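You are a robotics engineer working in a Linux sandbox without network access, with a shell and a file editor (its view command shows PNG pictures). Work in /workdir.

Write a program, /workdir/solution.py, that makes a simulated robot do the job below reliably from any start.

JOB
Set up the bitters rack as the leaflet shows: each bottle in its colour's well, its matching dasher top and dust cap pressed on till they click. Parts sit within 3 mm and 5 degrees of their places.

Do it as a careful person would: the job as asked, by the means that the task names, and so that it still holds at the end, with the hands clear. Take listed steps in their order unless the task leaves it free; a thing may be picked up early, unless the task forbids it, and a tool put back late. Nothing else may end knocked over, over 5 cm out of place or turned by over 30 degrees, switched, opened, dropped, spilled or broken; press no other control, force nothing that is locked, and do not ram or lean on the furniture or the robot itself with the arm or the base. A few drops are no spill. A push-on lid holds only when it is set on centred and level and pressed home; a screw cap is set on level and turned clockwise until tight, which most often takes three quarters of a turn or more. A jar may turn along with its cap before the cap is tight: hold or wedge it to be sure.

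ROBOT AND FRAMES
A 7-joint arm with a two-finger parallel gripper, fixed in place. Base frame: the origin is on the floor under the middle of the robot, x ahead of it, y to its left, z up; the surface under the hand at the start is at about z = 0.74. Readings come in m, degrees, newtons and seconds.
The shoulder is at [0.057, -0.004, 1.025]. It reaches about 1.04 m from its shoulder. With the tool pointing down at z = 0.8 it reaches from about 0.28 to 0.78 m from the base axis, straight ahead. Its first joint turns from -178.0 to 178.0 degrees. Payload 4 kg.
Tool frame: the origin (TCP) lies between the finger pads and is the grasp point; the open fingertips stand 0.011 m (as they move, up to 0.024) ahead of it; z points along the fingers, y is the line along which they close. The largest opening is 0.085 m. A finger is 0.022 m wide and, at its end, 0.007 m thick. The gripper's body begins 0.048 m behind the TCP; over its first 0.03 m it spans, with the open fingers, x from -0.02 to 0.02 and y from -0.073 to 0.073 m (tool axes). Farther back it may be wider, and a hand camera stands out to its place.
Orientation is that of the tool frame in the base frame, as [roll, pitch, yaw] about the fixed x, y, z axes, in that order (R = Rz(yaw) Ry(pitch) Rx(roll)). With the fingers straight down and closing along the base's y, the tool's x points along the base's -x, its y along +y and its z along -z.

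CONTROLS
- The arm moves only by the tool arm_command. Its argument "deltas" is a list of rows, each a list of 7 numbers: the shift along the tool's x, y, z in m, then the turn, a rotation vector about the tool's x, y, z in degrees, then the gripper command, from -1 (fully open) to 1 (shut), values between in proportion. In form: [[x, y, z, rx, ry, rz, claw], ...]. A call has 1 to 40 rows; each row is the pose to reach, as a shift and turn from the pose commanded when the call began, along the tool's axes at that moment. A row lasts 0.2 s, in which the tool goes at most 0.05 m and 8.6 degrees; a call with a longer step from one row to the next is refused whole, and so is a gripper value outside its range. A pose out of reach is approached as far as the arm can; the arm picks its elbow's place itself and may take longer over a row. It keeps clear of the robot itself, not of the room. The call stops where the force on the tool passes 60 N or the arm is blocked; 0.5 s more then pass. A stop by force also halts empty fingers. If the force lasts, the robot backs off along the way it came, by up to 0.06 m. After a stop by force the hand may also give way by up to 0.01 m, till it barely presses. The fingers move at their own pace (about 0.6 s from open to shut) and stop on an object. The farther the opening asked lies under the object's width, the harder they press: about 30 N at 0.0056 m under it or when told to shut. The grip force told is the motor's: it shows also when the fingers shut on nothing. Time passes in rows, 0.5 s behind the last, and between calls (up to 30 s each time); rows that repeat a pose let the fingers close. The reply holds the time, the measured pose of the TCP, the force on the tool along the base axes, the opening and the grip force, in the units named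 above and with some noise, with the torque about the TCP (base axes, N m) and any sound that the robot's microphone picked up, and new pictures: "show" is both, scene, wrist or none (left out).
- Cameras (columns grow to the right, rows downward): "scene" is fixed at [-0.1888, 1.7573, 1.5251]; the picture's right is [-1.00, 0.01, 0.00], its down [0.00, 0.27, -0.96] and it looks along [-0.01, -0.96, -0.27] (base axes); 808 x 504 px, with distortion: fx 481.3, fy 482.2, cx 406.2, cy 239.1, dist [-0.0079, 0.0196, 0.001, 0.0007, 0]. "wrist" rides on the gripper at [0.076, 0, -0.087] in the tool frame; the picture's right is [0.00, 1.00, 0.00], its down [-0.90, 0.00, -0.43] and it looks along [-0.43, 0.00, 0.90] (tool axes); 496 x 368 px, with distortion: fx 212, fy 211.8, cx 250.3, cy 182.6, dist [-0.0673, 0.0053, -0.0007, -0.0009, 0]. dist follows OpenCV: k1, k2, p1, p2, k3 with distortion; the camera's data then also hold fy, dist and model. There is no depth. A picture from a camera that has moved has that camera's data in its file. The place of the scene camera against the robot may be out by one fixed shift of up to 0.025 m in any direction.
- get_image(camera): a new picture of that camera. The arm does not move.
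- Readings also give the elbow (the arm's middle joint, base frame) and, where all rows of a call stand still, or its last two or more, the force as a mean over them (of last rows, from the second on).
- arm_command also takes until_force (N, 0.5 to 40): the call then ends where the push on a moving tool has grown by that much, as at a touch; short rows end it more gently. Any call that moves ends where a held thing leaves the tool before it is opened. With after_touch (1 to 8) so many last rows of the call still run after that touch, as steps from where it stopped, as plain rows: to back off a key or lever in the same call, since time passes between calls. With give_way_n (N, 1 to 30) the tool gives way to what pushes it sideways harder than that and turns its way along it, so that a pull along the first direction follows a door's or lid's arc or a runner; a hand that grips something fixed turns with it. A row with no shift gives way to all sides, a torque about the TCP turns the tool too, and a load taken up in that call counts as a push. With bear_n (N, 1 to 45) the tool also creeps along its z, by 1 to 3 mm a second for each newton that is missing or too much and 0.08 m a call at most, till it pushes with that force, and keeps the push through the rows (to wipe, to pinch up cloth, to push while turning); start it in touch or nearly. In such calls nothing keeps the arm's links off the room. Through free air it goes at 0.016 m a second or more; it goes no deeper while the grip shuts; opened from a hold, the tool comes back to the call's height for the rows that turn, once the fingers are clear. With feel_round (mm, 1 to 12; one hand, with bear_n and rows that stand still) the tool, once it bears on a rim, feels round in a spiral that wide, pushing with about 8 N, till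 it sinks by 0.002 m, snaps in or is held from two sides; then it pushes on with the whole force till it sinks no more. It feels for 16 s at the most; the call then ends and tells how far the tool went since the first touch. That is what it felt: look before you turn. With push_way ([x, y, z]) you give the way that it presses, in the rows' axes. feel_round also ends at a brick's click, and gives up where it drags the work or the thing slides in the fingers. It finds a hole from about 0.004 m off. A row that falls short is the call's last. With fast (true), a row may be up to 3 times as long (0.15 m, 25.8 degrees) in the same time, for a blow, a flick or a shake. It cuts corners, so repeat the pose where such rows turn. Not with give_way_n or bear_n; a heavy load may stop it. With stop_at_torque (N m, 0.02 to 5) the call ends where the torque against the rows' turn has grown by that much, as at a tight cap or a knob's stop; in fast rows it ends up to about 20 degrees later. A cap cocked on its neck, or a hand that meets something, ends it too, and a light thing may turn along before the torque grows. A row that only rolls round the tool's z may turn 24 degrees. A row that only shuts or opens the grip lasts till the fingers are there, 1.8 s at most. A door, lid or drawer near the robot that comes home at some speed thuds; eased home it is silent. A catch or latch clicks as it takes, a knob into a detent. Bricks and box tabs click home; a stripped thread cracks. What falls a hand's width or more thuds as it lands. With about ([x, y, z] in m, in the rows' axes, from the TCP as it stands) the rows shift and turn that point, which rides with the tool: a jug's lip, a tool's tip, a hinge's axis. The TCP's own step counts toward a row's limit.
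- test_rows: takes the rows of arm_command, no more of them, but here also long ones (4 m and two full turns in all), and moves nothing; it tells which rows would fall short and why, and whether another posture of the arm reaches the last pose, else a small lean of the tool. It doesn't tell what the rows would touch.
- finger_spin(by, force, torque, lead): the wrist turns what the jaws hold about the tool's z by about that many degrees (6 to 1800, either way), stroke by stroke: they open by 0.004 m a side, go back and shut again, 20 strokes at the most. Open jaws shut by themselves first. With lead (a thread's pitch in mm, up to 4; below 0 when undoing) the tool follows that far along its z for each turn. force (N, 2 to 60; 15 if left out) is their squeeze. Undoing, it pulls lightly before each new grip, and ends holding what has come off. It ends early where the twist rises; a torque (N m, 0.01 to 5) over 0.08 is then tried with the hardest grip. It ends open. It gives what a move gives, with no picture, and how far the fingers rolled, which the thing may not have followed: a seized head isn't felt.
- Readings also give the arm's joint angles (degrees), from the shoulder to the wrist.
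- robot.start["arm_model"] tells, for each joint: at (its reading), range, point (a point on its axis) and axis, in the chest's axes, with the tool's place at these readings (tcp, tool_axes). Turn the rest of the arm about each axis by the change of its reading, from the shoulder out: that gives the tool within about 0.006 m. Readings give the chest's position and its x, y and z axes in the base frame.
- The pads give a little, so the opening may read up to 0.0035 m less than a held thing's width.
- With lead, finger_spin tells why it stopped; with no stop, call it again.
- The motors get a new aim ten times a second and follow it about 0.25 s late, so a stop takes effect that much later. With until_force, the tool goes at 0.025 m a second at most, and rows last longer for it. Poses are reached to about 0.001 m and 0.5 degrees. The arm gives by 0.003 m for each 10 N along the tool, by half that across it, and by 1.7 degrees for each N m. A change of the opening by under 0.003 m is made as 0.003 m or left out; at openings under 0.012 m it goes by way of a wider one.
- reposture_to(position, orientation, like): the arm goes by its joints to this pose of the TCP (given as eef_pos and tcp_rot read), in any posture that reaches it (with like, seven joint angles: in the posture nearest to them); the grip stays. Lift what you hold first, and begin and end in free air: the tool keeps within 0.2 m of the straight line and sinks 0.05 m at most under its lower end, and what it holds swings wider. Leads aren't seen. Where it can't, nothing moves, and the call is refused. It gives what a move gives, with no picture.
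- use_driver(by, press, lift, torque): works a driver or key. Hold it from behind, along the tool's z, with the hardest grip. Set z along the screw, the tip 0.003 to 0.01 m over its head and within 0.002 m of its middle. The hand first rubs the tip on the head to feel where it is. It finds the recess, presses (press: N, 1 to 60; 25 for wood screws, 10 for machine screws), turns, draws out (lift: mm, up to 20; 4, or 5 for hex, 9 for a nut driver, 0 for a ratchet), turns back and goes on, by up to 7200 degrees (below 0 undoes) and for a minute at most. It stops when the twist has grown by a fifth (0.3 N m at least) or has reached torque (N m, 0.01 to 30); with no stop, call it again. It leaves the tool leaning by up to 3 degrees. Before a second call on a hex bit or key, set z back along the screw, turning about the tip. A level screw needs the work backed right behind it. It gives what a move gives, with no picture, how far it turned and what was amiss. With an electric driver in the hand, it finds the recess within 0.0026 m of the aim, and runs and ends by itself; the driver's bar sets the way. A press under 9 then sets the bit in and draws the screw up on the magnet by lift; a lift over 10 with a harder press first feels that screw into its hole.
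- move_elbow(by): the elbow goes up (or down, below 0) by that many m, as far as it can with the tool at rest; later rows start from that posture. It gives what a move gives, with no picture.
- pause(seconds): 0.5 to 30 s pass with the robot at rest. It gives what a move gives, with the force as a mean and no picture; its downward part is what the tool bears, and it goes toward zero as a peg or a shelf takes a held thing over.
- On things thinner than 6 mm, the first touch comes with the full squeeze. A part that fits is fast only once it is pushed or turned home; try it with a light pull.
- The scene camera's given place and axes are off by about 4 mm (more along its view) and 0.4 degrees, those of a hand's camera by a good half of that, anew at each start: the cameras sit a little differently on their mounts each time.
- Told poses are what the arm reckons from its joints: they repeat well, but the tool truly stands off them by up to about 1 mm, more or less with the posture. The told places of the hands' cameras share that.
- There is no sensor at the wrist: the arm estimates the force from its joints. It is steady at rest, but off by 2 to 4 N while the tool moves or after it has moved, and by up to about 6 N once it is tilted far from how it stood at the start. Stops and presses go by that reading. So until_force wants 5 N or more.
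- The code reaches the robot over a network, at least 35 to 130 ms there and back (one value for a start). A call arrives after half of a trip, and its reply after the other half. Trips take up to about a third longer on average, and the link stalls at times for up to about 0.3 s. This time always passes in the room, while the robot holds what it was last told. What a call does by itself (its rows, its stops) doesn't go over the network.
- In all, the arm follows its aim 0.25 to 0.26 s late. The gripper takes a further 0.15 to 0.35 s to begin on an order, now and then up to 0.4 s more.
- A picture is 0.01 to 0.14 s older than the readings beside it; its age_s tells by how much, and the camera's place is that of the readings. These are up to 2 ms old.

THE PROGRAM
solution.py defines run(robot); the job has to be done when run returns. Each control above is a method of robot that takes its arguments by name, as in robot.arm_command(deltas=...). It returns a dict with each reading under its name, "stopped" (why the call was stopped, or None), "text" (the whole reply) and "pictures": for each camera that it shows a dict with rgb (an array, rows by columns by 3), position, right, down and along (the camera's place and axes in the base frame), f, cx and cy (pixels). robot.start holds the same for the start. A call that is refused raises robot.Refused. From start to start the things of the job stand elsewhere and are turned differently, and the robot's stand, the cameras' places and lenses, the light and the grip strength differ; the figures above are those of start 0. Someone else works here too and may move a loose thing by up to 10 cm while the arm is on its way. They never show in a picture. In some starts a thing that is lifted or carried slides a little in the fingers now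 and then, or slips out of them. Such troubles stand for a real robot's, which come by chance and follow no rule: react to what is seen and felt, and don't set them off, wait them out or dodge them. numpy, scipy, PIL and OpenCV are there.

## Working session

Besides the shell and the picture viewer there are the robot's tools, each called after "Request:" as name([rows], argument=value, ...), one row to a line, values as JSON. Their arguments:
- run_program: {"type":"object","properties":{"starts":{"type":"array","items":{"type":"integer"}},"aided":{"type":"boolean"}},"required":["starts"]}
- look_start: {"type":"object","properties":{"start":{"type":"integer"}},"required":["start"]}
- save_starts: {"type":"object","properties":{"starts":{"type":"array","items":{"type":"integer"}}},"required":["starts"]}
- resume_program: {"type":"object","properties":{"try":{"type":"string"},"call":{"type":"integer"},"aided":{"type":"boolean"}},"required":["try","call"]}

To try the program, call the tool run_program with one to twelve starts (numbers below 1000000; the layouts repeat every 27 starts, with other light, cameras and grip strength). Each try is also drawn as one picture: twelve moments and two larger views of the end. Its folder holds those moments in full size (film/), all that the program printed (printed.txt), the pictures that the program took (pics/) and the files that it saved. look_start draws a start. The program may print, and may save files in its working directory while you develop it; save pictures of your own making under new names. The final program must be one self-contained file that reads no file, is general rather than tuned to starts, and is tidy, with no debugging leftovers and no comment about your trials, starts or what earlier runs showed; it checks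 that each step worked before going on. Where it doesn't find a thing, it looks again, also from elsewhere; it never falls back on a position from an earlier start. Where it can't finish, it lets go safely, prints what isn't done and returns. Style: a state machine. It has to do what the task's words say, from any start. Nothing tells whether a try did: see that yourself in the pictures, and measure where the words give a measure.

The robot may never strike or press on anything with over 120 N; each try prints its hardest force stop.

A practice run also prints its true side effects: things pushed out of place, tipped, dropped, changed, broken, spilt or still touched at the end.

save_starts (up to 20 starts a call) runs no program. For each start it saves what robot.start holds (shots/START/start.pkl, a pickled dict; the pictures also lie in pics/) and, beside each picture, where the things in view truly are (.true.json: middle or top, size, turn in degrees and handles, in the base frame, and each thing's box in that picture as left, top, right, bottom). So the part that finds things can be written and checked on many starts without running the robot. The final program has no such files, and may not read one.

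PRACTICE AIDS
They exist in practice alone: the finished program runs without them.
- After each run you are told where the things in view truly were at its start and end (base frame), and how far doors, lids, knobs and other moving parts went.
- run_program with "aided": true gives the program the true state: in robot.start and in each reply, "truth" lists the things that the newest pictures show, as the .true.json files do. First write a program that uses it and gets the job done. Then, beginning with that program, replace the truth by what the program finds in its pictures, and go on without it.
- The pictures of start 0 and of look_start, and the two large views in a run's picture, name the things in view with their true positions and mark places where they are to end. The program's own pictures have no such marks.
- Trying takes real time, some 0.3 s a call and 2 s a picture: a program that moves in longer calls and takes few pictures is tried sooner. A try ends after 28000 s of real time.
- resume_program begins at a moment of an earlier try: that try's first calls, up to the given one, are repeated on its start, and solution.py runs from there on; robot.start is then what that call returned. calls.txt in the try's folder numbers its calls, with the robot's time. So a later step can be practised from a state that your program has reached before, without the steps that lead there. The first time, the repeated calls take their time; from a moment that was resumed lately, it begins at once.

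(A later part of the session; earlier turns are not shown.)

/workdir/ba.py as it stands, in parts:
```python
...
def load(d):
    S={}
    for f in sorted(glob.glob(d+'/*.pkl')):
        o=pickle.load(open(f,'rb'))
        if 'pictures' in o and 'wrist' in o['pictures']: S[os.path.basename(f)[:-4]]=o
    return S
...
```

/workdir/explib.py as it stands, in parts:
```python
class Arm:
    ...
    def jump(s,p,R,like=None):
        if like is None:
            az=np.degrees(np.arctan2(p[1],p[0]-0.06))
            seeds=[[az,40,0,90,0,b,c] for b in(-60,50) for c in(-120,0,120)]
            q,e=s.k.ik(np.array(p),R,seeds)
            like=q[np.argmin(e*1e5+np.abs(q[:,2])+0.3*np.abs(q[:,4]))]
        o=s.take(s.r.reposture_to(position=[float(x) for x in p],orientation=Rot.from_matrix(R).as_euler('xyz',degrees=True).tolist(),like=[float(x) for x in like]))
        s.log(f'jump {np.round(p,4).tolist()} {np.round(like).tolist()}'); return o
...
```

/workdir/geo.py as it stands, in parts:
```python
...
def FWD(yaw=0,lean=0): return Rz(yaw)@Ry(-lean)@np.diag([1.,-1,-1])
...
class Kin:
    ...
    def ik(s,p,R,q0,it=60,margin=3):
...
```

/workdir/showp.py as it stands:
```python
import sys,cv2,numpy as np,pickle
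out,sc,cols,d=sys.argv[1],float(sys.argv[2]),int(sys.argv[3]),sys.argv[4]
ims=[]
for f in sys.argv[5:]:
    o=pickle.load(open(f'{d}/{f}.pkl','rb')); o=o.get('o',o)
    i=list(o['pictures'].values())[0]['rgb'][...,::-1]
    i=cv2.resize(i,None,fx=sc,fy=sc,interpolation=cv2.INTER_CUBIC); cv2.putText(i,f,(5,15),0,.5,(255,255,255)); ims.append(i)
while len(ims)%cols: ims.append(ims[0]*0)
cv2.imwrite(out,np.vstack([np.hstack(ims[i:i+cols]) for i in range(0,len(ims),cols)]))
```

View /workdir/tmp/a.png

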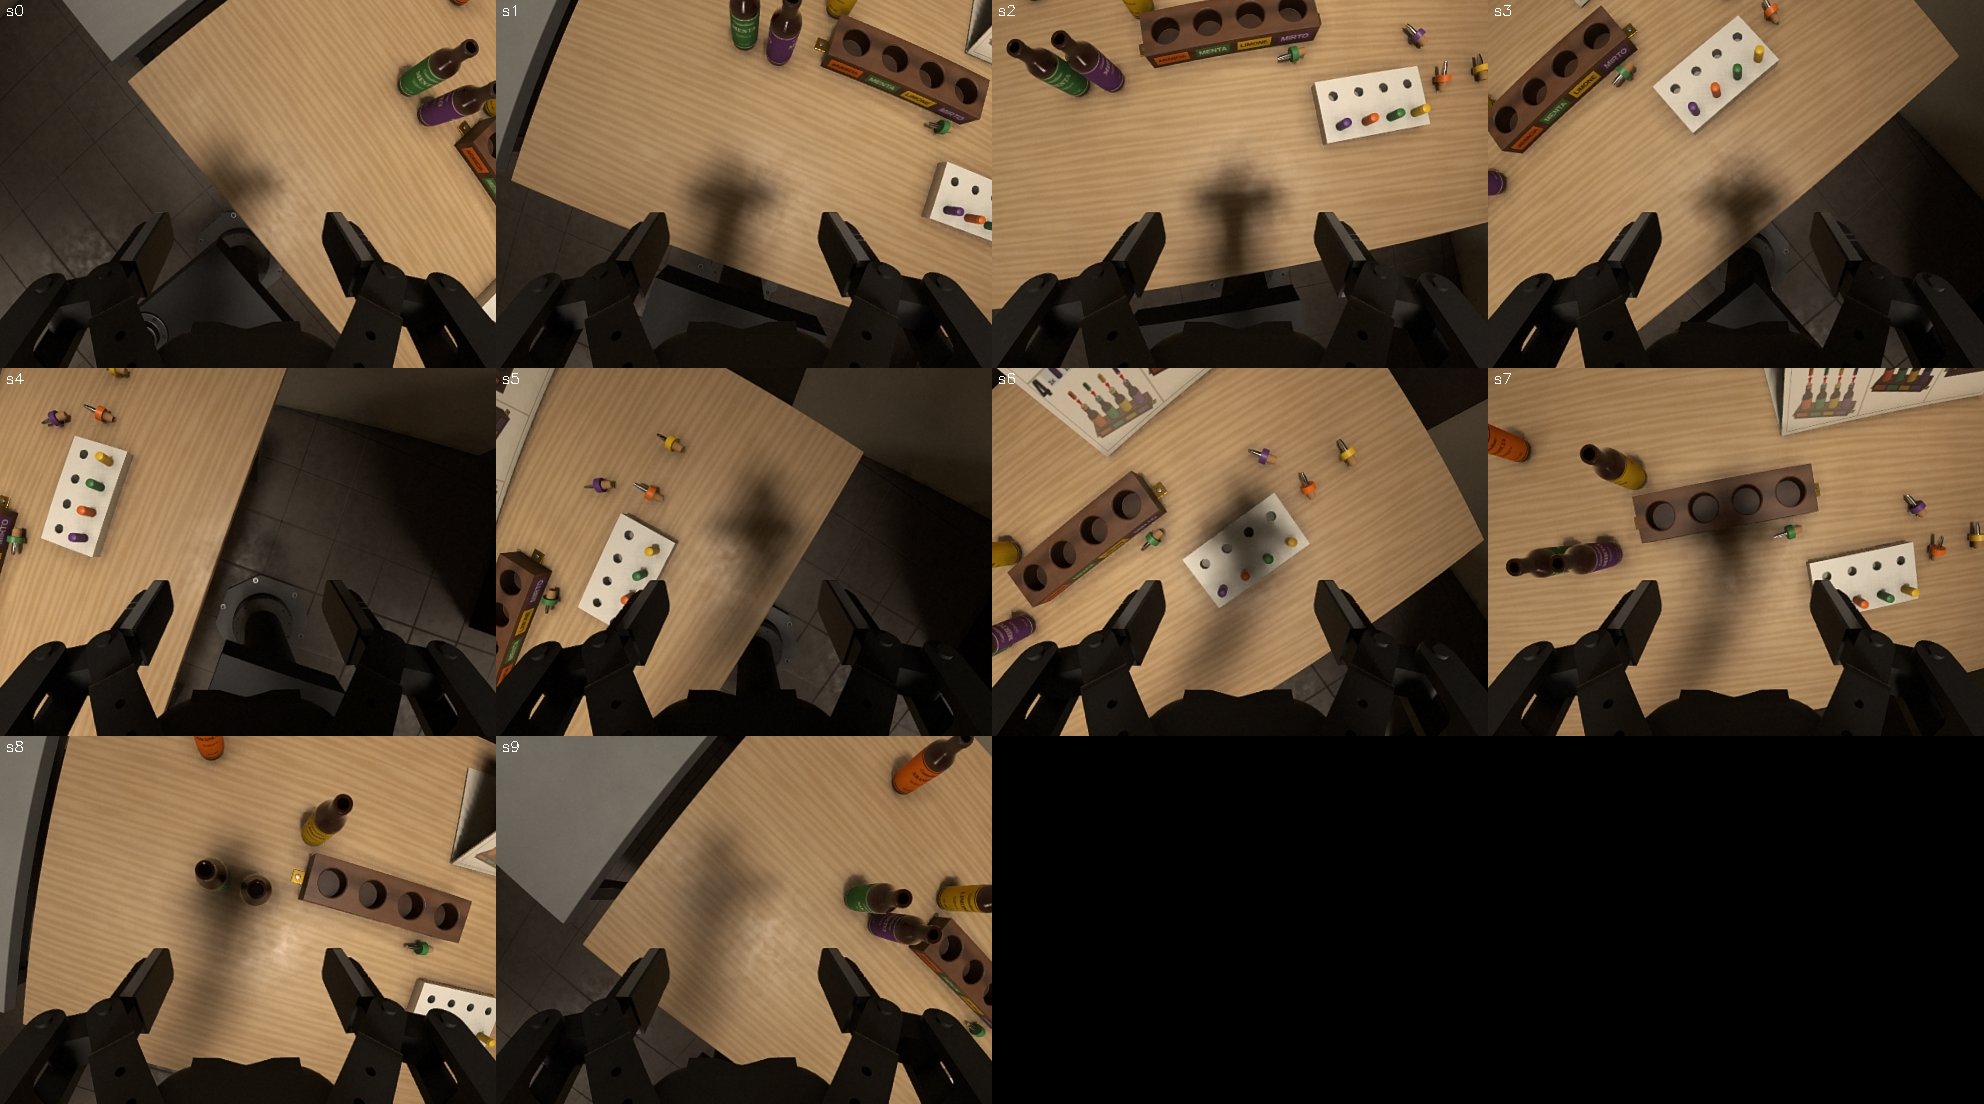

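View /workdir/tmp/b.png

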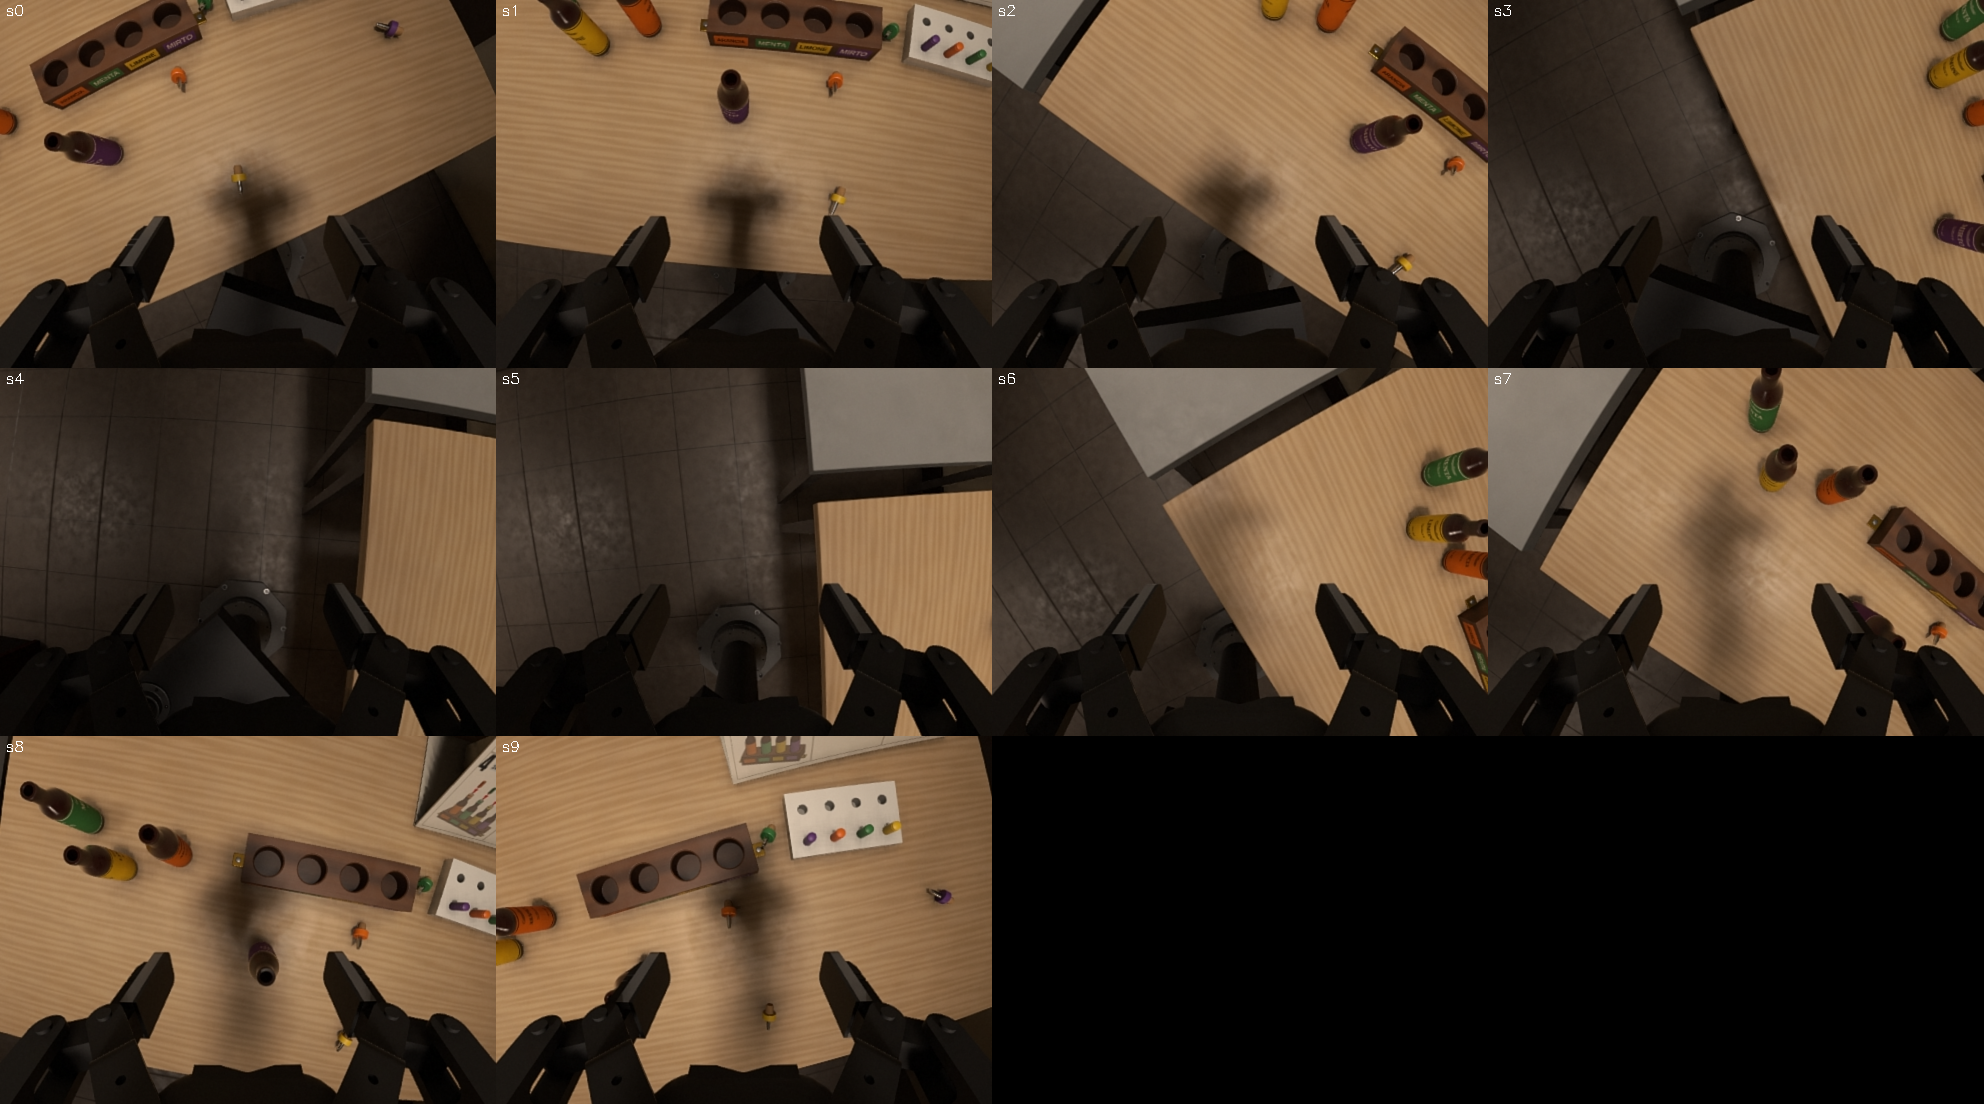

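```bash
cd /workdir && python showp.py tmp/a.png 1 4 runs/006_start7 b0 b1 b2 b3 b4 b5 t0 t1 t2 t3 t4 && python showp.py tmp/b.png 1 4 runs 007_start7/u0 007_start7/u1 008_start7/p0 008_start7/p1 008_start7/k0 008_start7/k1 008_start7/k2 008_start7/k3 008_start7/k4
```

```text
(no output)
```

View /workdir/tmp/a.png

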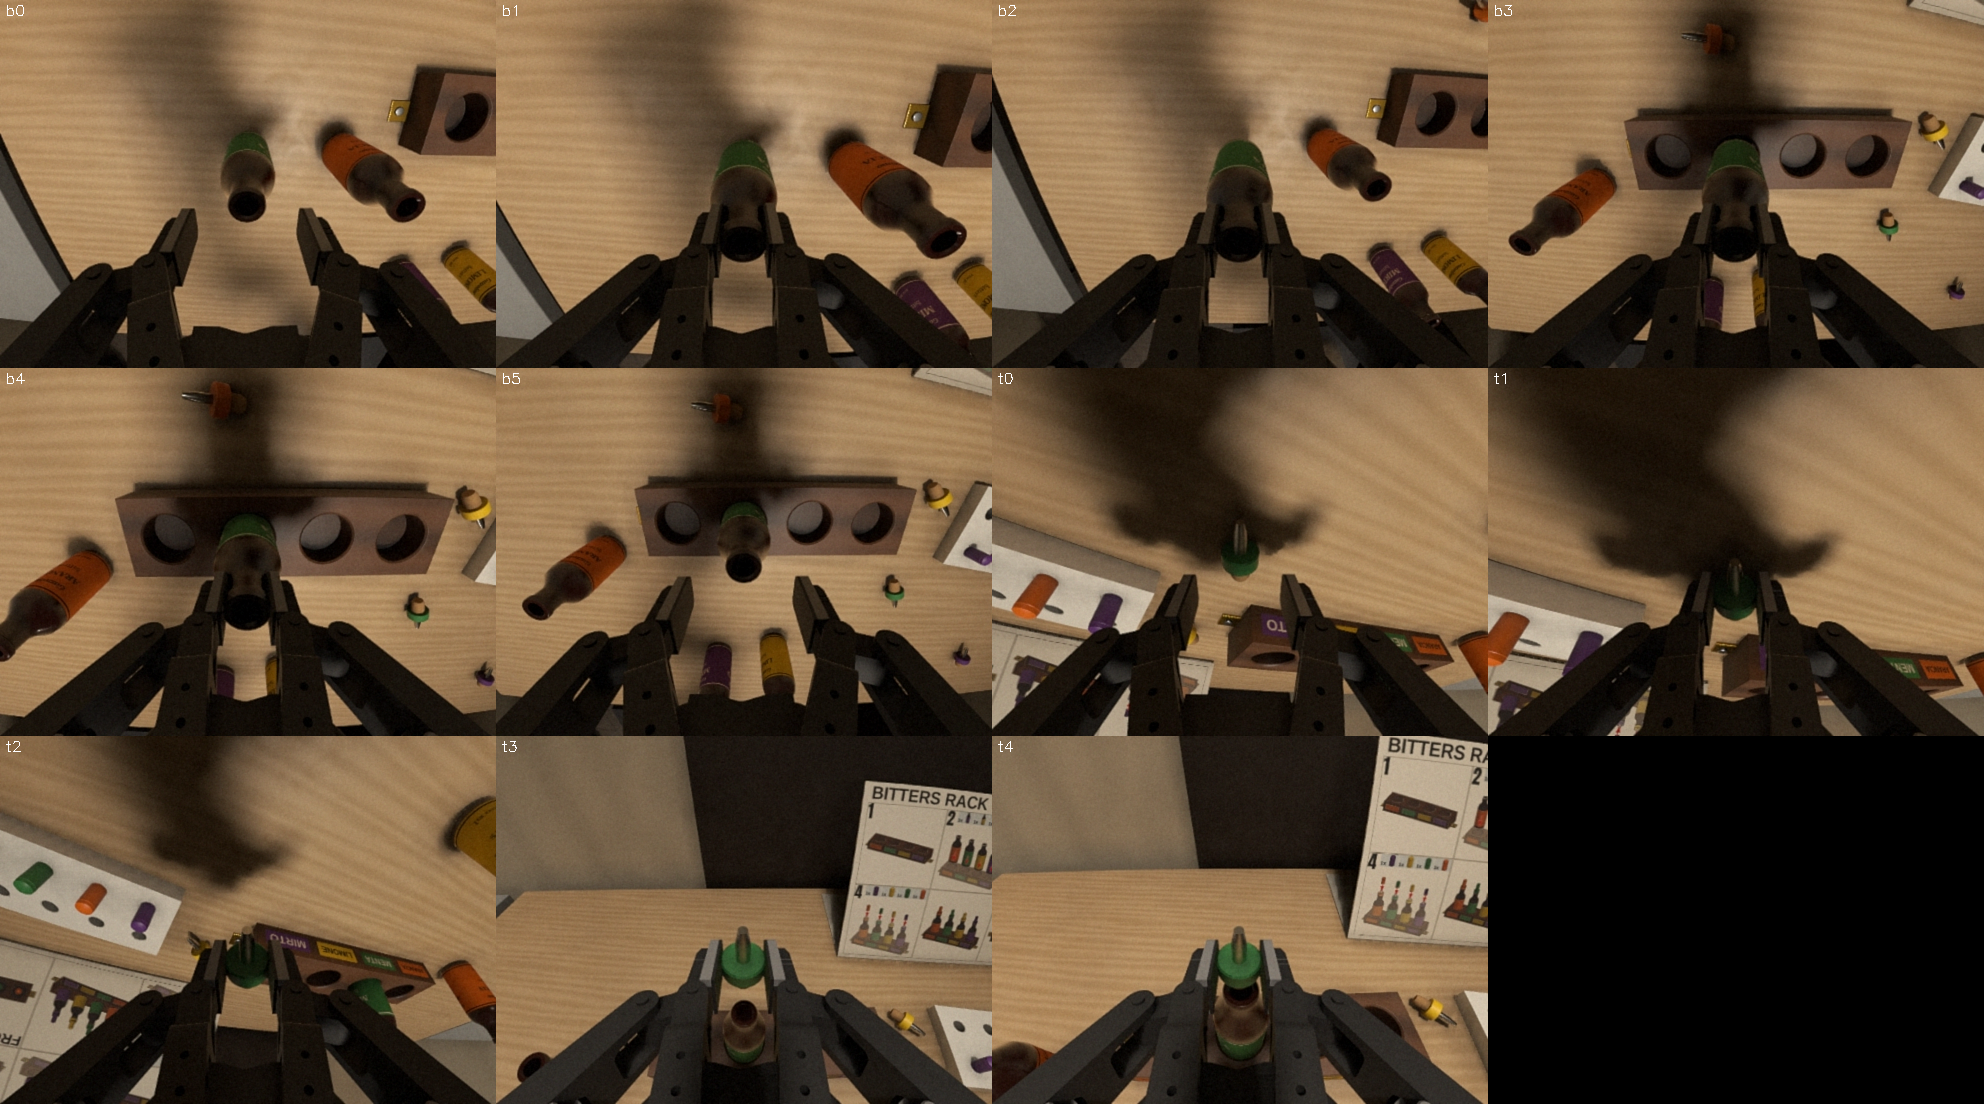

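View /workdir/tmp/b.png

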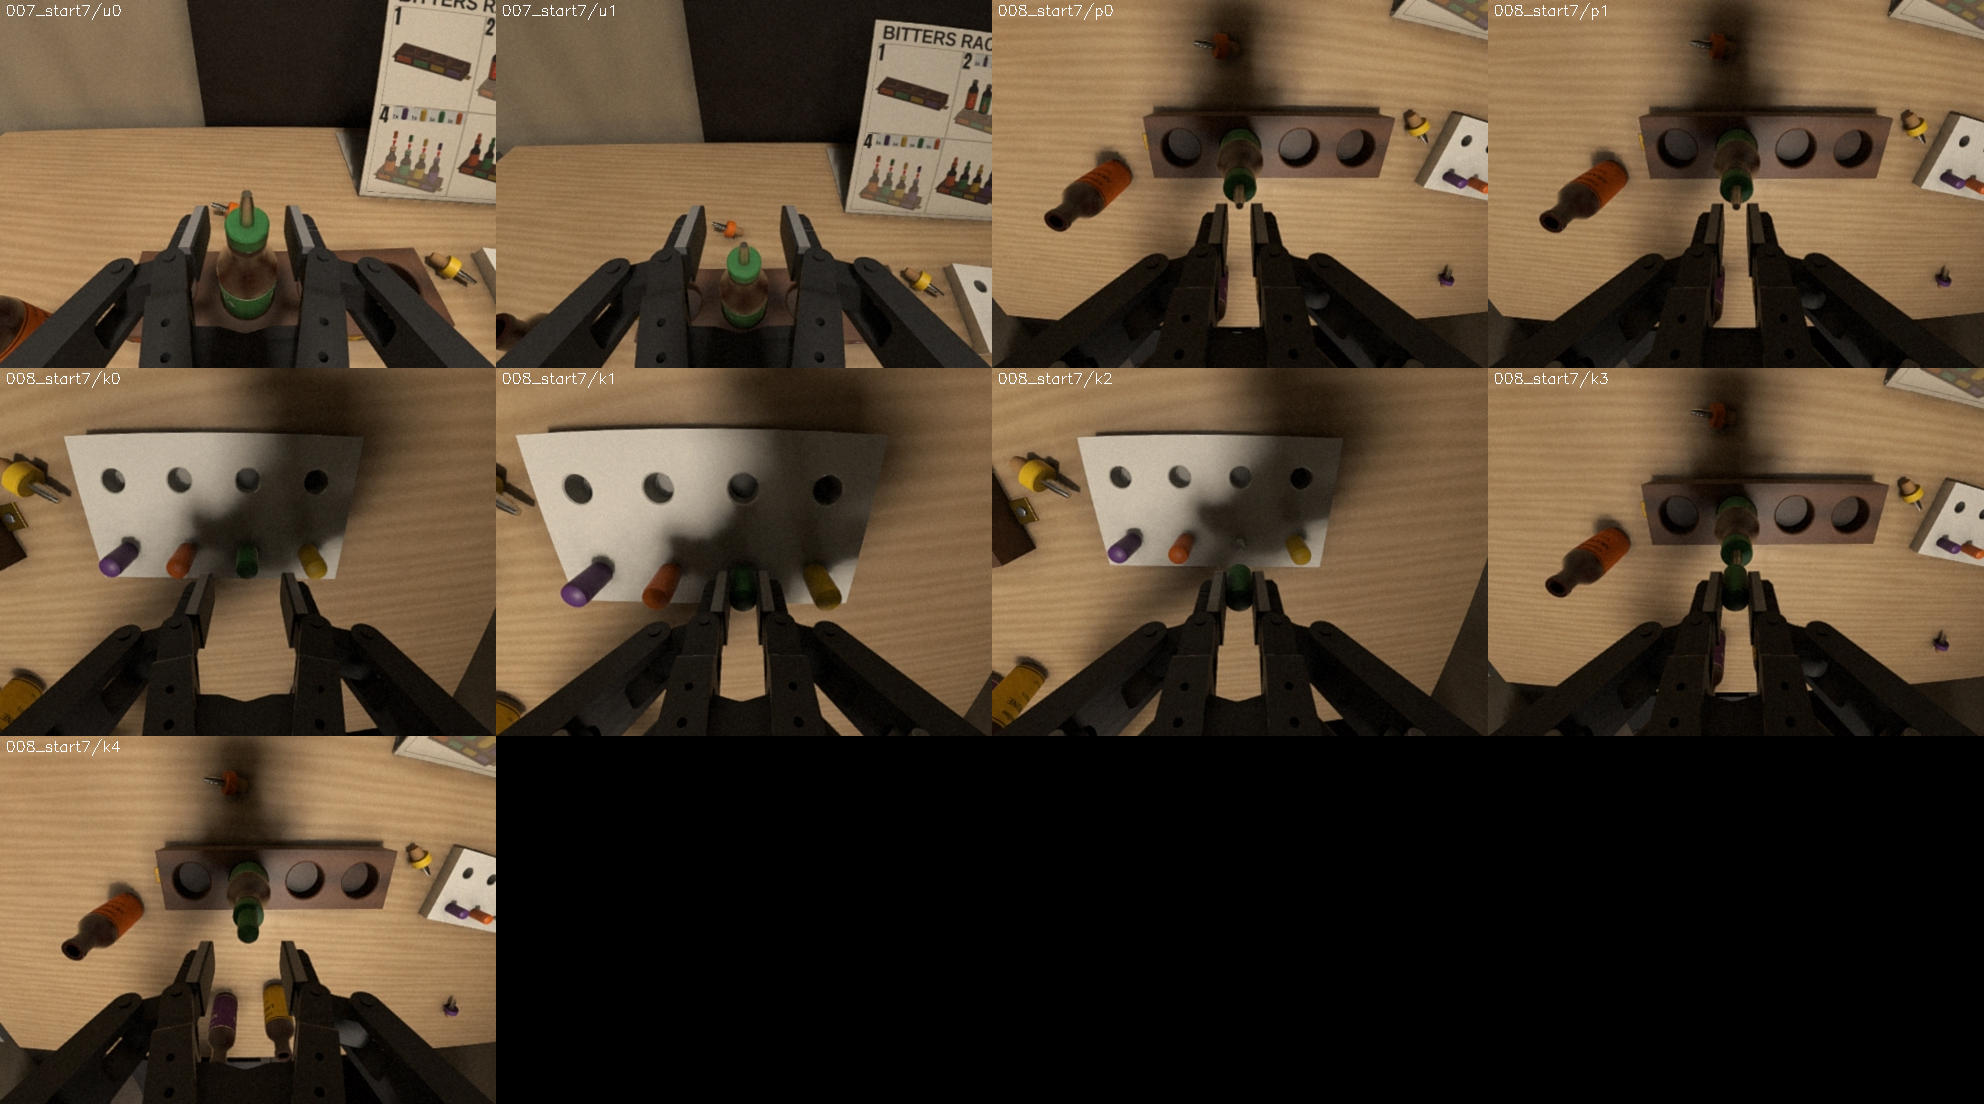

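```bash
cd /workdir && cat runs/009_start0/printed.txt | tail -5; ls runs/009_start0 runs/008_start7 runs/008_start7/film runs/006_start7/film; cat runs/006_start7/calls.txt | head -50; python -c "
import pickle,numpy as np
d=pickle.load(open('shots/0/start.pkl','rb'))
for k,v in d['arm_model'].items(): print(k,v)
for s in range(0,40): d=pickle.load(open(f'shots/{s}/start.pkl','rb')); print(s,d['eef_pos'],d['tcp_rot'],d['joint angles'],d['chest position'],np.round(d['arm_model']['point'][1],3))
"
```

```text
    return self._answer()
           ~~~~~~~~~~~~^^
Refused: it found no way there; nothing moved
runs/006_start7/film:
00_0s.png
01_10s.png
02_15s.png
03_21s.png
04_26s.png
05_32s.png
06_37s.png
07_44s.png
08_49s.png
09_55s.png
10_66s.png
11_69s.png

runs/008_start7:
calls.txt
film
film.png
k0.pkl
k1.pkl
k2.pkl
k3.pkl
k4.pkl
p0.pkl
p1.pkl
pics
printed.txt
solution.py

runs/008_start7/film:
00_68s.png
01_74s.png
02_86s.png
03_92s.png
04_102s.png
05_114s.png
06_120s.png
07_135s.png
08_144s.png
09_152s.png
10_170s.png
11_170s.png

runs/009_start0:
film
film.png
pics
printed.txt
solution.py
1 9.5 s reposture_to
2 11.5 s arm_command
3 12.7 s arm_command
4 13.6 s arm_command
5 14.8 s arm_command
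6 17.2 s arm_command
7 18.2 s arm_command
8 19.6 s arm_command
9 20.6 s arm_command
10 22.2 s arm_command
11 24.5 s arm_command
12 26.2 s arm_command
13 27.1 s arm_command
14 28.3 s arm_command
15 31.0 s arm_command
16 32.0 s arm_command
17 33.8 s arm_command
18 35.0 s arm_command
19 36.0 s arm_command
20 37.3 s arm_command
21 44.0 s reposture_to
22 45.8 s arm_command
23 47.2 s arm_command
24 48.2 s arm_command
25 49.4 s arm_command
26 51.3 s arm_command
27 52.3 s arm_command
28 53.9 s arm_command
29 54.9 s arm_command
30 56.5 s arm_command
31 65.7 s reposture_to
32 66.7 s arm_command
33 68.1 s arm_command
34 69.0 s arm_command
at [-35.81, 13.34, 8.94, 99.31, -2.24, 67.5, -134.65]
range [[-175.0, 175.0], [-126.0, 126.0], [-175.0, 175.0], [2.0, 145.0], [-175.0, 175.0], [-117.0, 117.0], [-175.0, 175.0]]
point [[0.06, 0.0, -0.1284], [0.0569, -0.0044, 0.0], [0.0925, -0.0379, 0.2047], [0.1363, -0.0618, 0.4092], [0.2761, -0.1943, 0.3293], [0.345, -0.2638, 0.2888], [0.3452, -0.2637, 0.1213]]
axis [[0.0, 0.0, 1.0], [0.5851, 0.8109, 0.0], [-0.1871, 0.135, -0.973], [0.7007, 0.7126, -0.0359], [-0.6492, 0.6576, 0.3823], [0.7117, 0.7025, 0.0002], [-0.0005, 0.0002, 1.0]]
slides [False, False, False, False, False, False, False]
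tcp [0.3452, -0.2638, -0.0207]
tool_axes [[-1.0, 0.0003, -0.0005], [0.0003, 1.0, -0.0002], [0.0005, -0.0002, -1.0]]
0 [0.3452, -0.2639, 1.0042] [-180.0, 0.0, 180.0] [-35.8, 13.3, 8.9, 99.3, -2.2, 67.5, -134.6] [0.0001, 0.0001, 1.0247] [ 0.057 -0.004  0.   ]
1 [0.4584, -0.2914, 1.0198] [-179.9, 0.0, -179.8] [-22.8, 27.0, 21.7, 77.4, -9.8, 77.4, -135.3] [-0.0001, 0.0, 1.0247] [ 0.058 -0.005  0.   ]
2 [0.4593, 0.2894, 1.0562] [-179.9, 0.0, 180.0] [31.9, 25.8, -6.5, 71.3, 2.9, 83.0, 141.9] [-0.0001, 0.0, 1.0248] [ 0.063 -0.005  0.   ]
3 [0.4363, 0.3238, 1.0515] [180.0, 0.0, 180.0] [40.1, 26.1, -0.7, 71.6, 0.3, 82.3, 139.2] [-0.0, -0.0001, 1.0248] [ 0.064 -0.004  0.   ]
4 [0.5226, -0.0939, 0.9962] [-180.0, 0.0, -180.0] [16.8, 28.6, 45.0, 85.5, -20.5, 74.4, -149.8] [-0.0001, 0.0, 1.0246] [ 0.062 -0.005  0.   ]
5 [0.4758, 0.2627, 1.0529] [180.0, 0.0, 180.0] [21.7, 26.6, -17.4, 71.9, 7.8, 82.6, 141.6] [0.0002, -0.0, 1.0247] [ 0.062 -0.005  0.   ]
6 [0.4599, -0.0149, 1.0691] [-180.0, 0.1, 180.0] [124.8, -43.1, 80.2, 89.7, 42.8, 96.8, 138.2] [-0.0, -0.0001, 1.0247] [0.064 0.003 0.   ]
7 [0.543, 0.0175, 1.0017] [180.0, 0.0, 179.9] [-27.9, 35.0, -52.5, 80.0, 27.7, 78.3, 154.9] [0.0001, -0.0, 1.0248] [ 0.058 -0.005  0.   ]
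8 [0.3936, -0.2589, 1.0679] [180.0, 0.0, 180.0] [-24.9, 15.5, 17.7, 84.7, -4.7, 80.5, -137.2] [-0.0, 0.0001, 1.0248] [ 0.058 -0.005  0.   ]
9 [0.4616, 0.2872, 1.0419] [-180.0, 0.1, 180.0] [28.7, 26.4, -11.1, 73.4, 5.0, 80.6, 140.5] [0.0001, -0.0, 1.0247] [ 0.063 -0.005  0.   ]
10 [0.4239, 0.1778, 1.0959] [180.0, 0.0, 180.0] [3.6, 15.0, -30.0, 82.0, 7.4, 85.0, 146.7] [0.0002, -0.0, 1.0248] [ 0.06  -0.005  0.   ]
11 [0.4437, -0.1196, 1.0983] [-180.0, 0.0, 179.9] [-2.2, 12.1, 19.6, 83.6, -4.1, 84.9, -158.3] [-0.0001, -0.0003, 1.0248] [ 0.06  -0.005  0.   ]
12 [0.246, -0.3893, 1.0635] [-179.9, 0.1, -180.0] [-61.1, 16.6, 4.9, 83.5, -1.4, 79.8, -114.0] [0.0001, -0.0002, 1.0247] [ 0.055 -0.003  0.   ]
13 [0.3761, -0.2774, 1.0363] [180.0, 0.0, 180.0] [-34.4, 16.1, 9.4, 89.4, -2.7, 74.7, -135.9] [-0.0001, -0.0, 1.0249] [ 0.057 -0.004  0.   ]
14 [0.395, -0.2351, 1.1002] [-180.0, 0.0, 180.0] [-17.7, 13.3, 23.2, 82.0, -5.2, 85.7, -139.3] [0.0001, -0.0, 1.0247] [ 0.058 -0.005  0.   ]
15 [0.169, -0.4434, 1.0504] [180.0, 0.1, -180.0] [-75.3, 20.5, 1.6, 80.3, -0.6, 79.2, -103.0] [-0.0002, -0.0001, 1.0249] [ 0.055 -0.001  0.   ]
16 [0.3025, -0.3265, 1.0505] [180.0, 0.0, 180.0] [-53.0, 13.9, 0.7, 89.6, -0.2, 76.6, -126.2] [0.0, 0.0, 1.0247] [ 0.056 -0.003  0.   ]
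17 [0.4838, -0.2472, 1.0491] [-180.0, 0.0, 179.9] [-7.8, 27.6, 38.0, 74.3, -16.7, 83.5, -135.7] [-0.0, -0.0001, 1.0246] [ 0.059 -0.005  0.   ]
18 [0.2798, -0.3587, 1.0837] [180.0, 0.0, 179.8] [-58.7, 15.0, 0.0, 82.0, 0.0, 83.0, -121.6] [-0.0002, 0.0001, 1.0247] [ 0.055 -0.003  0.   ]
19 [0.475, -0.2638, 1.0255] [180.0, 0.1, 180.0] [-12.9, 27.7, 32.4, 77.3, -14.7, 79.1, -135.0] [-0.0001, -0.0001, 1.0247] [ 0.059 -0.005  0.   ]
20 [0.5058, 0.0429, 1.0105] [180.0, 0.0, -180.0] [-28.7, 30.3, -54.8, 86.2, 25.1, 76.5, 151.8] [-0.0002, 0.0001, 1.0247] [ 0.057 -0.005  0.   ]
21 [0.4809, 0.2532, 1.0109] [180.0, 0.0, -180.0] [15.2, 28.9, -25.8, 77.8, 12.5, 76.1, 138.8] [0.0001, 0.0001, 1.0248] [ 0.061 -0.005  0.   ]
22 [0.5374, 0.0809, 1.0093] [-180.0, 0.0, -180.0] [-21.3, 35.7, -55.0, 78.9, 29.0, 80.1, 146.5] [0.0, 0.0, 1.0249] [ 0.058 -0.005  0.   ]
23 [0.4757, 0.3205, 1.024] [179.9, 0.0, 179.9] [32.5, 31.1, -8.9, 68.9, 4.6, 80.3, 138.9] [0.0001, 0.0001, 1.0247] [ 0.063 -0.004  0.   ]
24 [0.4243, 0.1195, 0.9998] [180.0, 0.1, 180.0] [-20.3, 20.0, -51.2, 99.3, 16.7, 68.6, 144.6] [-0.0, 0.0, 1.0248] [ 0.058 -0.005  0.   ]
25 [0.4552, -0.1351, 1.0213] [-180.0, 0.0, -180.0] [18.0, 20.8, 52.0, 93.0, -16.9, 74.5, -143.3] [0.0002, 0.0001, 1.0248] [ 0.062 -0.005  0.   ]
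26 [0.509, 0.1361, 0.9906] [180.0, 0.0, -180.0] [-13.5, 32.9, -50.2, 84.4, 25.6, 74.6, 141.1] [0.0, -0.0001, 1.0248] [ 0.059 -0.005  0.   ]
27 [0.459, -0.0293, 1.0831] [179.9, 0.0, 179.8] [123.4, -43.3, 78.7, 87.3, 42.9, 99.6, 140.1] [-0.0001, -0.0001, 1.0246] [0.064 0.003 0.   ]
28 [0.456, -0.0551, 1.0469] [180.0, -0.1, -180.0] [119.5, -46.2, 79.3, 92.8, 45.4, 95.8, 141.0] [-0.0001, -0.0001, 1.0248] [0.065 0.003 0.   ]
29 [0.4533, -0.0771, 1.0669] [180.0, 0.0, 180.0] [6.8, 12.7, 23.1, 88.9, -5.1, 79.4, -163.2] [0.0, -0.0002, 1.0247] [ 0.061 -0.005  0.   ]
30 [0.5076, -0.1725, 0.9985] [180.0, 0.0, -180.0] [6.0, 29.2, 43.7, 83.7, -20.4, 75.3, -140.7] [0.0, -0.0001, 1.0249] [ 0.061 -0.005  0.   ]
31 [0.439, -0.1379, 1.0831] [180.0, 0.1, 179.9] [-1.7, 12.7, 23.8, 86.0, -5.2, 82.3, -154.4] [-0.0, -0.0001, 1.0248] [ 0.06  -0.005  0.   ]
32 [0.486, -0.2431, 1.0272] [180.0, 0.0, -180.0] [-8.3, 27.9, 35.4, 77.4, -16.0, 79.6, -136.6] [-0.0001, -0.0001, 1.0246] [ 0.059 -0.005  0.   ]
33 [0.3571, -0.2425, 0.9989] [180.0, 0.1, -180.0] [-27.4, 13.0, 14.9, 101.0, -3.7, 66.4, -136.5] [-0.0001, 0.0001, 1.0248] [ 0.058 -0.005  0.   ]
34 [0.4298, 0.1638, 1.0087] [180.0, 0.1, -180.0] [-6.8, 20.2, -41.8, 94.7, 14.2, 70.5, 142.0] [0.0001, -0.0, 1.0246] [ 0.059 -0.005  0.   ]
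35 [0.3192, 0.3306, 1.0458] [-179.9, 0.0, 180.0] [50.2, 16.0, -2.1, 87.7, 0.6, 76.4, 127.7] [0.0001, 0.0, 1.0248] [ 0.064 -0.003  0.   ]
36 [0.3641, 0.2489, 1.0746] [-180.0, 0.0, 180.0] [26.2, 12.2, -16.3, 87.9, 3.5, 80.3, 137.3] [-0.0002, -0.0, 1.0248] [ 0.062 -0.005  0.   ]
37 [0.3277, -0.3226, 1.0946] [180.0, 0.0, 180.0] [-48.3, 14.5, 2.9, 80.6, -0.8, 84.9, -128.8] [-0.0001, -0.0001, 1.0249] [ 0.056 -0.004  0.   ]
38 [0.4376, 0.0007, 1.0775] [-180.0, 0.0, 179.9] [122.4, -38.4, 80.1, 92.1, 37.9, 94.5, 138.4] [0.0001, -0.0001, 1.0247] [0.064 0.003 0.   ]
39 [0.2146, -0.3597, 1.0013] [-180.0, 0.0, 180.0] [-65.9, 14.0, 1.3, 98.9, -0.4, 67.1, -112.7] [0.0, 0.0, 1.0249] [ 0.055 -0.002  0.   ]
```

```bash
cd /workdir && cat > e7.py <<'EOF'
def run(robot):
    a=Arm(robot); a.log=lambda *x:None
    rng=np.random.default_rng(int(abs(robot.start['eef_pos'][0])*1e4)); L=[]
    for i in range(36):
        while True:
            az=rng.uniform(-85,45); r=rng.uniform(0.33,0.7); z=rng.uniform(1.0,1.08)
            p=np.array([0.06+(r-0.06)*np.cos(np.radians(az)),(r-0.06)*np.sin(np.radians(az)),z])
            if p[0]>0.62 and p[1]<0.05: continue
            if rng.random()<0.5: R=FWD(az+rng.uniform(-170,170),rng.uniform(-20,25))
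            else: R=FWD(az+rng.uniform(-40,40),rng.uniform(20,80))
            seeds=[[-az*np.sign(-a.k.ax[0][2]),40,0,90,0,b,c] for b in(-60,50) for c in(-120,0,120)]
            q,e=a.k.ik(p,R,seeds); j=np.argmin(e*1e5+np.abs(q[:,2])+0.3*np.abs(q[:,4]))
            if e[j]<1e-3: break
        q0=a.q.copy(); t0=a.o['time_s']
        try: a.jump(p,R,q[j]); res='ok'
        except robot.Refused as x: res=str(x)
        L.append((q0,q[j],a.q.copy(),a.o['time_s']-t0,res,a.o['stopped'],p,R,a.p,a.R))
    pickle.dump((robot.start,L),open('L.pkl','wb'))
EOF
cat geo.py explib.py e7.py > solution.py; python -c "
import cv2,numpy as np
ims=[cv2.imread('runs/006_start7/film/'+f) for f in ('01_10s.png','04_26s.png','08_49s.png','11_69s.png')]
print(ims[0].shape)
cv2.imwrite('tmp/a.png',np.vstack([np.hstack(ims[:2]),np.hstack(ims[2:])]))"
```

```text
(400, 640, 3)
```

Request:
run_program(starts=[0,6,15,1])

```text
start 0: the program ran to its end; ended at 236 s after 36 calls; force stops 0; side effects: none; picture: runs/010_start0/film.png
truly, at the start (base frame, m): bitters bottle middle [0.711, 0.316, 0.804], turned 166.0 degrees; bitters bottle middle [0.582, 0.14, 0.804], turned -46.0 degrees; bitters bottle middle [0.605, 0.244, 0.804], turned -120.0 degrees; bitters bottle middle [0.488, -0.022, 0.804], turned 160.0 degrees; dasher top middle [0.464, -0.331, 0.756], turned 44.0 degrees; dust cap middle [0.581, -0.313, 0.777], turned -95.0 degrees; dasher top middle [0.486, -0.267, 0.753], turned 5.0 degrees; dust cap middle [0.576, -0.361, 0.777], turned -95.0 degrees; dasher top middle [0.751, -0.214, 0.753], turned -175.0 degrees; dust cap middle [0.572, -0.409, 0.777], turned -95.0 degrees; dasher top middle [0.549, -0.133, 0.753], turned 113.0 degrees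; dust cap middle [0.585, -0.265, 0.777], turned -95.0 degrees; drying block middle [0.609, -0.34, 0.756], turned -95.0 degrees
truly, at the end (base frame, m): bitters bottle middle [0.711, 0.316, 0.804], turned 166.0 degrees; bitters bottle middle [0.582, 0.14, 0.804], turned -46.0 degrees; bitters bottle middle [0.605, 0.244, 0.804], turned -120.0 degrees; bitters bottle middle [0.488, -0.022, 0.804], turned 160.0 degrees; dasher top middle [0.464, -0.331, 0.756], turned 44.0 degrees; dust cap middle [0.581, -0.313, 0.777], turned -95.0 degrees; dasher top middle [0.486, -0.267, 0.753], turned 5.0 degrees; dust cap middle [0.576, -0.361, 0.777], turned -95.0 degrees; dasher top middle [0.751, -0.214, 0.753], turned -175.0 degrees; dust cap middle [0.572, -0.409, 0.777], turned -95.0 degrees; dasher top middle [0.549, -0.133, 0.753], turned 113.0 degrees; dust cap middle [0.585, -0.265, 0.777], turned -95.0 degrees

start 6: the program ran to its end; ended at 238 s after 36 calls; force stops 0; side effects: none; picture: runs/010_start6/film.png
truly, at the start (base frame, m): bitters bottle middle [0.425, 0.091, 0.804], turned -9.0 degrees; bitters bottle middle [0.506, 0.205, 0.804], turned -23.0 degrees; bitters bottle middle [0.801, 0.196, 0.804], turned 64.0 degrees; bitters bottle middle [0.633, 0.483, 0.804], turned 25.0 degrees; dasher top middle [0.622, -0.02, 0.756], turned -112.0 degrees; dust cap middle [0.473, -0.209, 0.777], turned -80.0 degrees; dasher top middle [0.478, -0.392, 0.753], turned -169.0 degrees; dust cap middle [0.481, -0.257, 0.777], turned -80.0 degrees; dasher top middle [0.655, -0.155, 0.753], turned 73.0 degrees; dust cap middle [0.49, -0.304, 0.777], turned -80.0 degrees; dasher top middle [0.58, -0.429, 0.753], turned 163.0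 degrees; dust cap middle [0.464, -0.162, 0.777], turned -80.0 degrees; drying block middle [0.507, -0.228, 0.756], turned -80.0 degrees
truly, at the end (base frame, m): bitters bottle middle [0.425, 0.091, 0.804], turned -9.0 degrees; bitters bottle middle [0.506, 0.205, 0.804], turned -23.0 degrees; bitters bottle middle [0.801, 0.196, 0.804], turned 64.0 degrees; bitters bottle middle [0.633, 0.483, 0.804], turned 25.0 degrees; dasher top middle [0.622, -0.02, 0.756], turned -112.0 degrees; dust cap middle [0.473, -0.209, 0.777], turned -80.0 degrees; dasher top middle [0.478, -0.392, 0.753], turned -169.0 degrees; dust cap middle [0.481, -0.257, 0.777], turned -80.0 degrees; dasher top middle [0.58, -0.429, 0.753], turned 163.0 degrees; dust cap middle [0.464, -0.162, 0.777], turned -80.0 degrees

start 15: the program ran to its end; ended at 270 s after 36 calls; force stops 0; side effects: none; picture: runs/010_start15/film.png
truly, at the start (base frame, m): bitters bottle middle [0.673, -0.277, 0.804], turned -27.0 degrees; bitters bottle middle [0.821, -0.178, 0.804], turned 19.0 degrees; bitters bottle middle [0.713, -0.179, 0.804], turned 28.0 degrees; bitters bottle middle [0.438, -0.293, 0.804], turned -166.0 degrees; dasher top middle [0.361, -0.462, 0.756], turned -56.0 degrees; dust cap middle [0.267, -0.669, 0.777], turned -141.0 degrees; dasher top middle [0.369, -0.613, 0.755], turned -111.0 degrees; dust cap middle [0.23, -0.699, 0.777], turned -141.0 degrees; dasher top middle [0.198, -0.326, 0.753], turned -63.0 degrees; dust cap middle [0.192, -0.729, 0.777], turned -141.0 degrees; dasher top middle [0.029, -0.691, 0.753], turned -174.0 degrees; dust cap middle [0.305, -0.64, 0.777], turned -141.0 degrees; drying block middle [0.267, -0.708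, 0.756], turned -141.0 degrees
truly, at the end (base frame, m): bitters bottle middle [0.673, -0.277, 0.804], turned -27.0 degrees; bitters bottle middle [0.821, -0.178, 0.804], turned 19.0 degrees; bitters bottle middle [0.713, -0.179, 0.804], turned 28.0 degrees; bitters bottle middle [0.438, -0.293, 0.804], turned -166.0 degrees; dasher top middle [0.361, -0.462, 0.756], turned -56.0 degrees; dust cap middle [0.267, -0.669, 0.777], turned -141.0 degrees; dasher top middle [0.369, -0.613, 0.755], turned -111.0 degrees; dust cap middle [0.23, -0.699, 0.777], turned -141.0 degrees; dasher top middle [0.198, -0.326, 0.753], turned -63.0 degrees; dust cap middle [0.192, -0.729, 0.777], turned -141.0 degrees; dasher top middle [0.029, -0.691, 0.753], turned -174.0 degrees; dust cap middle [0.305, -0.64, 0.777], turned -141.0 degrees

start 1: the program ran to its end; ended at 191 s after 36 calls; force stops 0; side effects: none; picture: runs/010_start1/film.png
truly, at the start (base frame, m): bitters bottle middle [0.527, 0.008, 0.804], turned -28.0 degrees; bitters bottle middle [0.701, 0.055, 0.804], turned -19.0 degrees; bitters bottle middle [0.812, 0.276, 0.804], turned 21.0 degrees; bitters bottle middle [0.539, 0.24, 0.804], turned 127.0 degrees; dasher top middle [0.435, -0.028, 0.756], turned 137.0 degrees; dust cap middle [0.572, -0.263, 0.777], turned -86.0 degrees; dasher top middle [0.437, -0.296, 0.753], turned -140.0 degrees; dust cap middle [0.575, -0.311, 0.777], turned -86.0 degrees; dasher top middle [0.513, -0.439, 0.753], turned -4.0 degrees; dust cap middle [0.578, -0.359, 0.777], turned -86.0 degrees; dasher top middle [0.54, -0.134, 0.753], turned -96.0 degrees; dust cap middle [0.569, -0.215, 0.777], turned -86.0 degrees; drying block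 middle [0.604, -0.285, 0.756], turned -86.0 degrees; leaflet middle [0.829, -0.331, 0.873], turned -77.0 degrees
truly, at the end (base frame, m): bitters bottle middle [0.527, 0.008, 0.804], turned -28.0 degrees; bitters bottle middle [0.701, 0.055, 0.804], turned -19.0 degrees; bitters bottle middle [0.812, 0.276, 0.804], turned 21.0 degrees; bitters bottle middle [0.539, 0.24, 0.804], turned 127.0 degrees; dasher top middle [0.435, -0.028, 0.756], turned 137.0 degrees; dust cap middle [0.572, -0.263, 0.777], turned -86.0 degrees; dust cap middle [0.575, -0.311, 0.777], turned -86.0 degrees; dasher top middle [0.513, -0.439, 0.753], turned -4.0 degrees; dust cap middle [0.578, -0.359, 0.777], turned -86.0 degrees; dasher top middle [0.54, -0.134, 0.753], turned -96.0 degrees; dust cap middle [0.569, -0.215, 0.777], turned -86.0 degrees; drying block middle [0.604, -0.285, 0.756], turned -86.0 degrees
```

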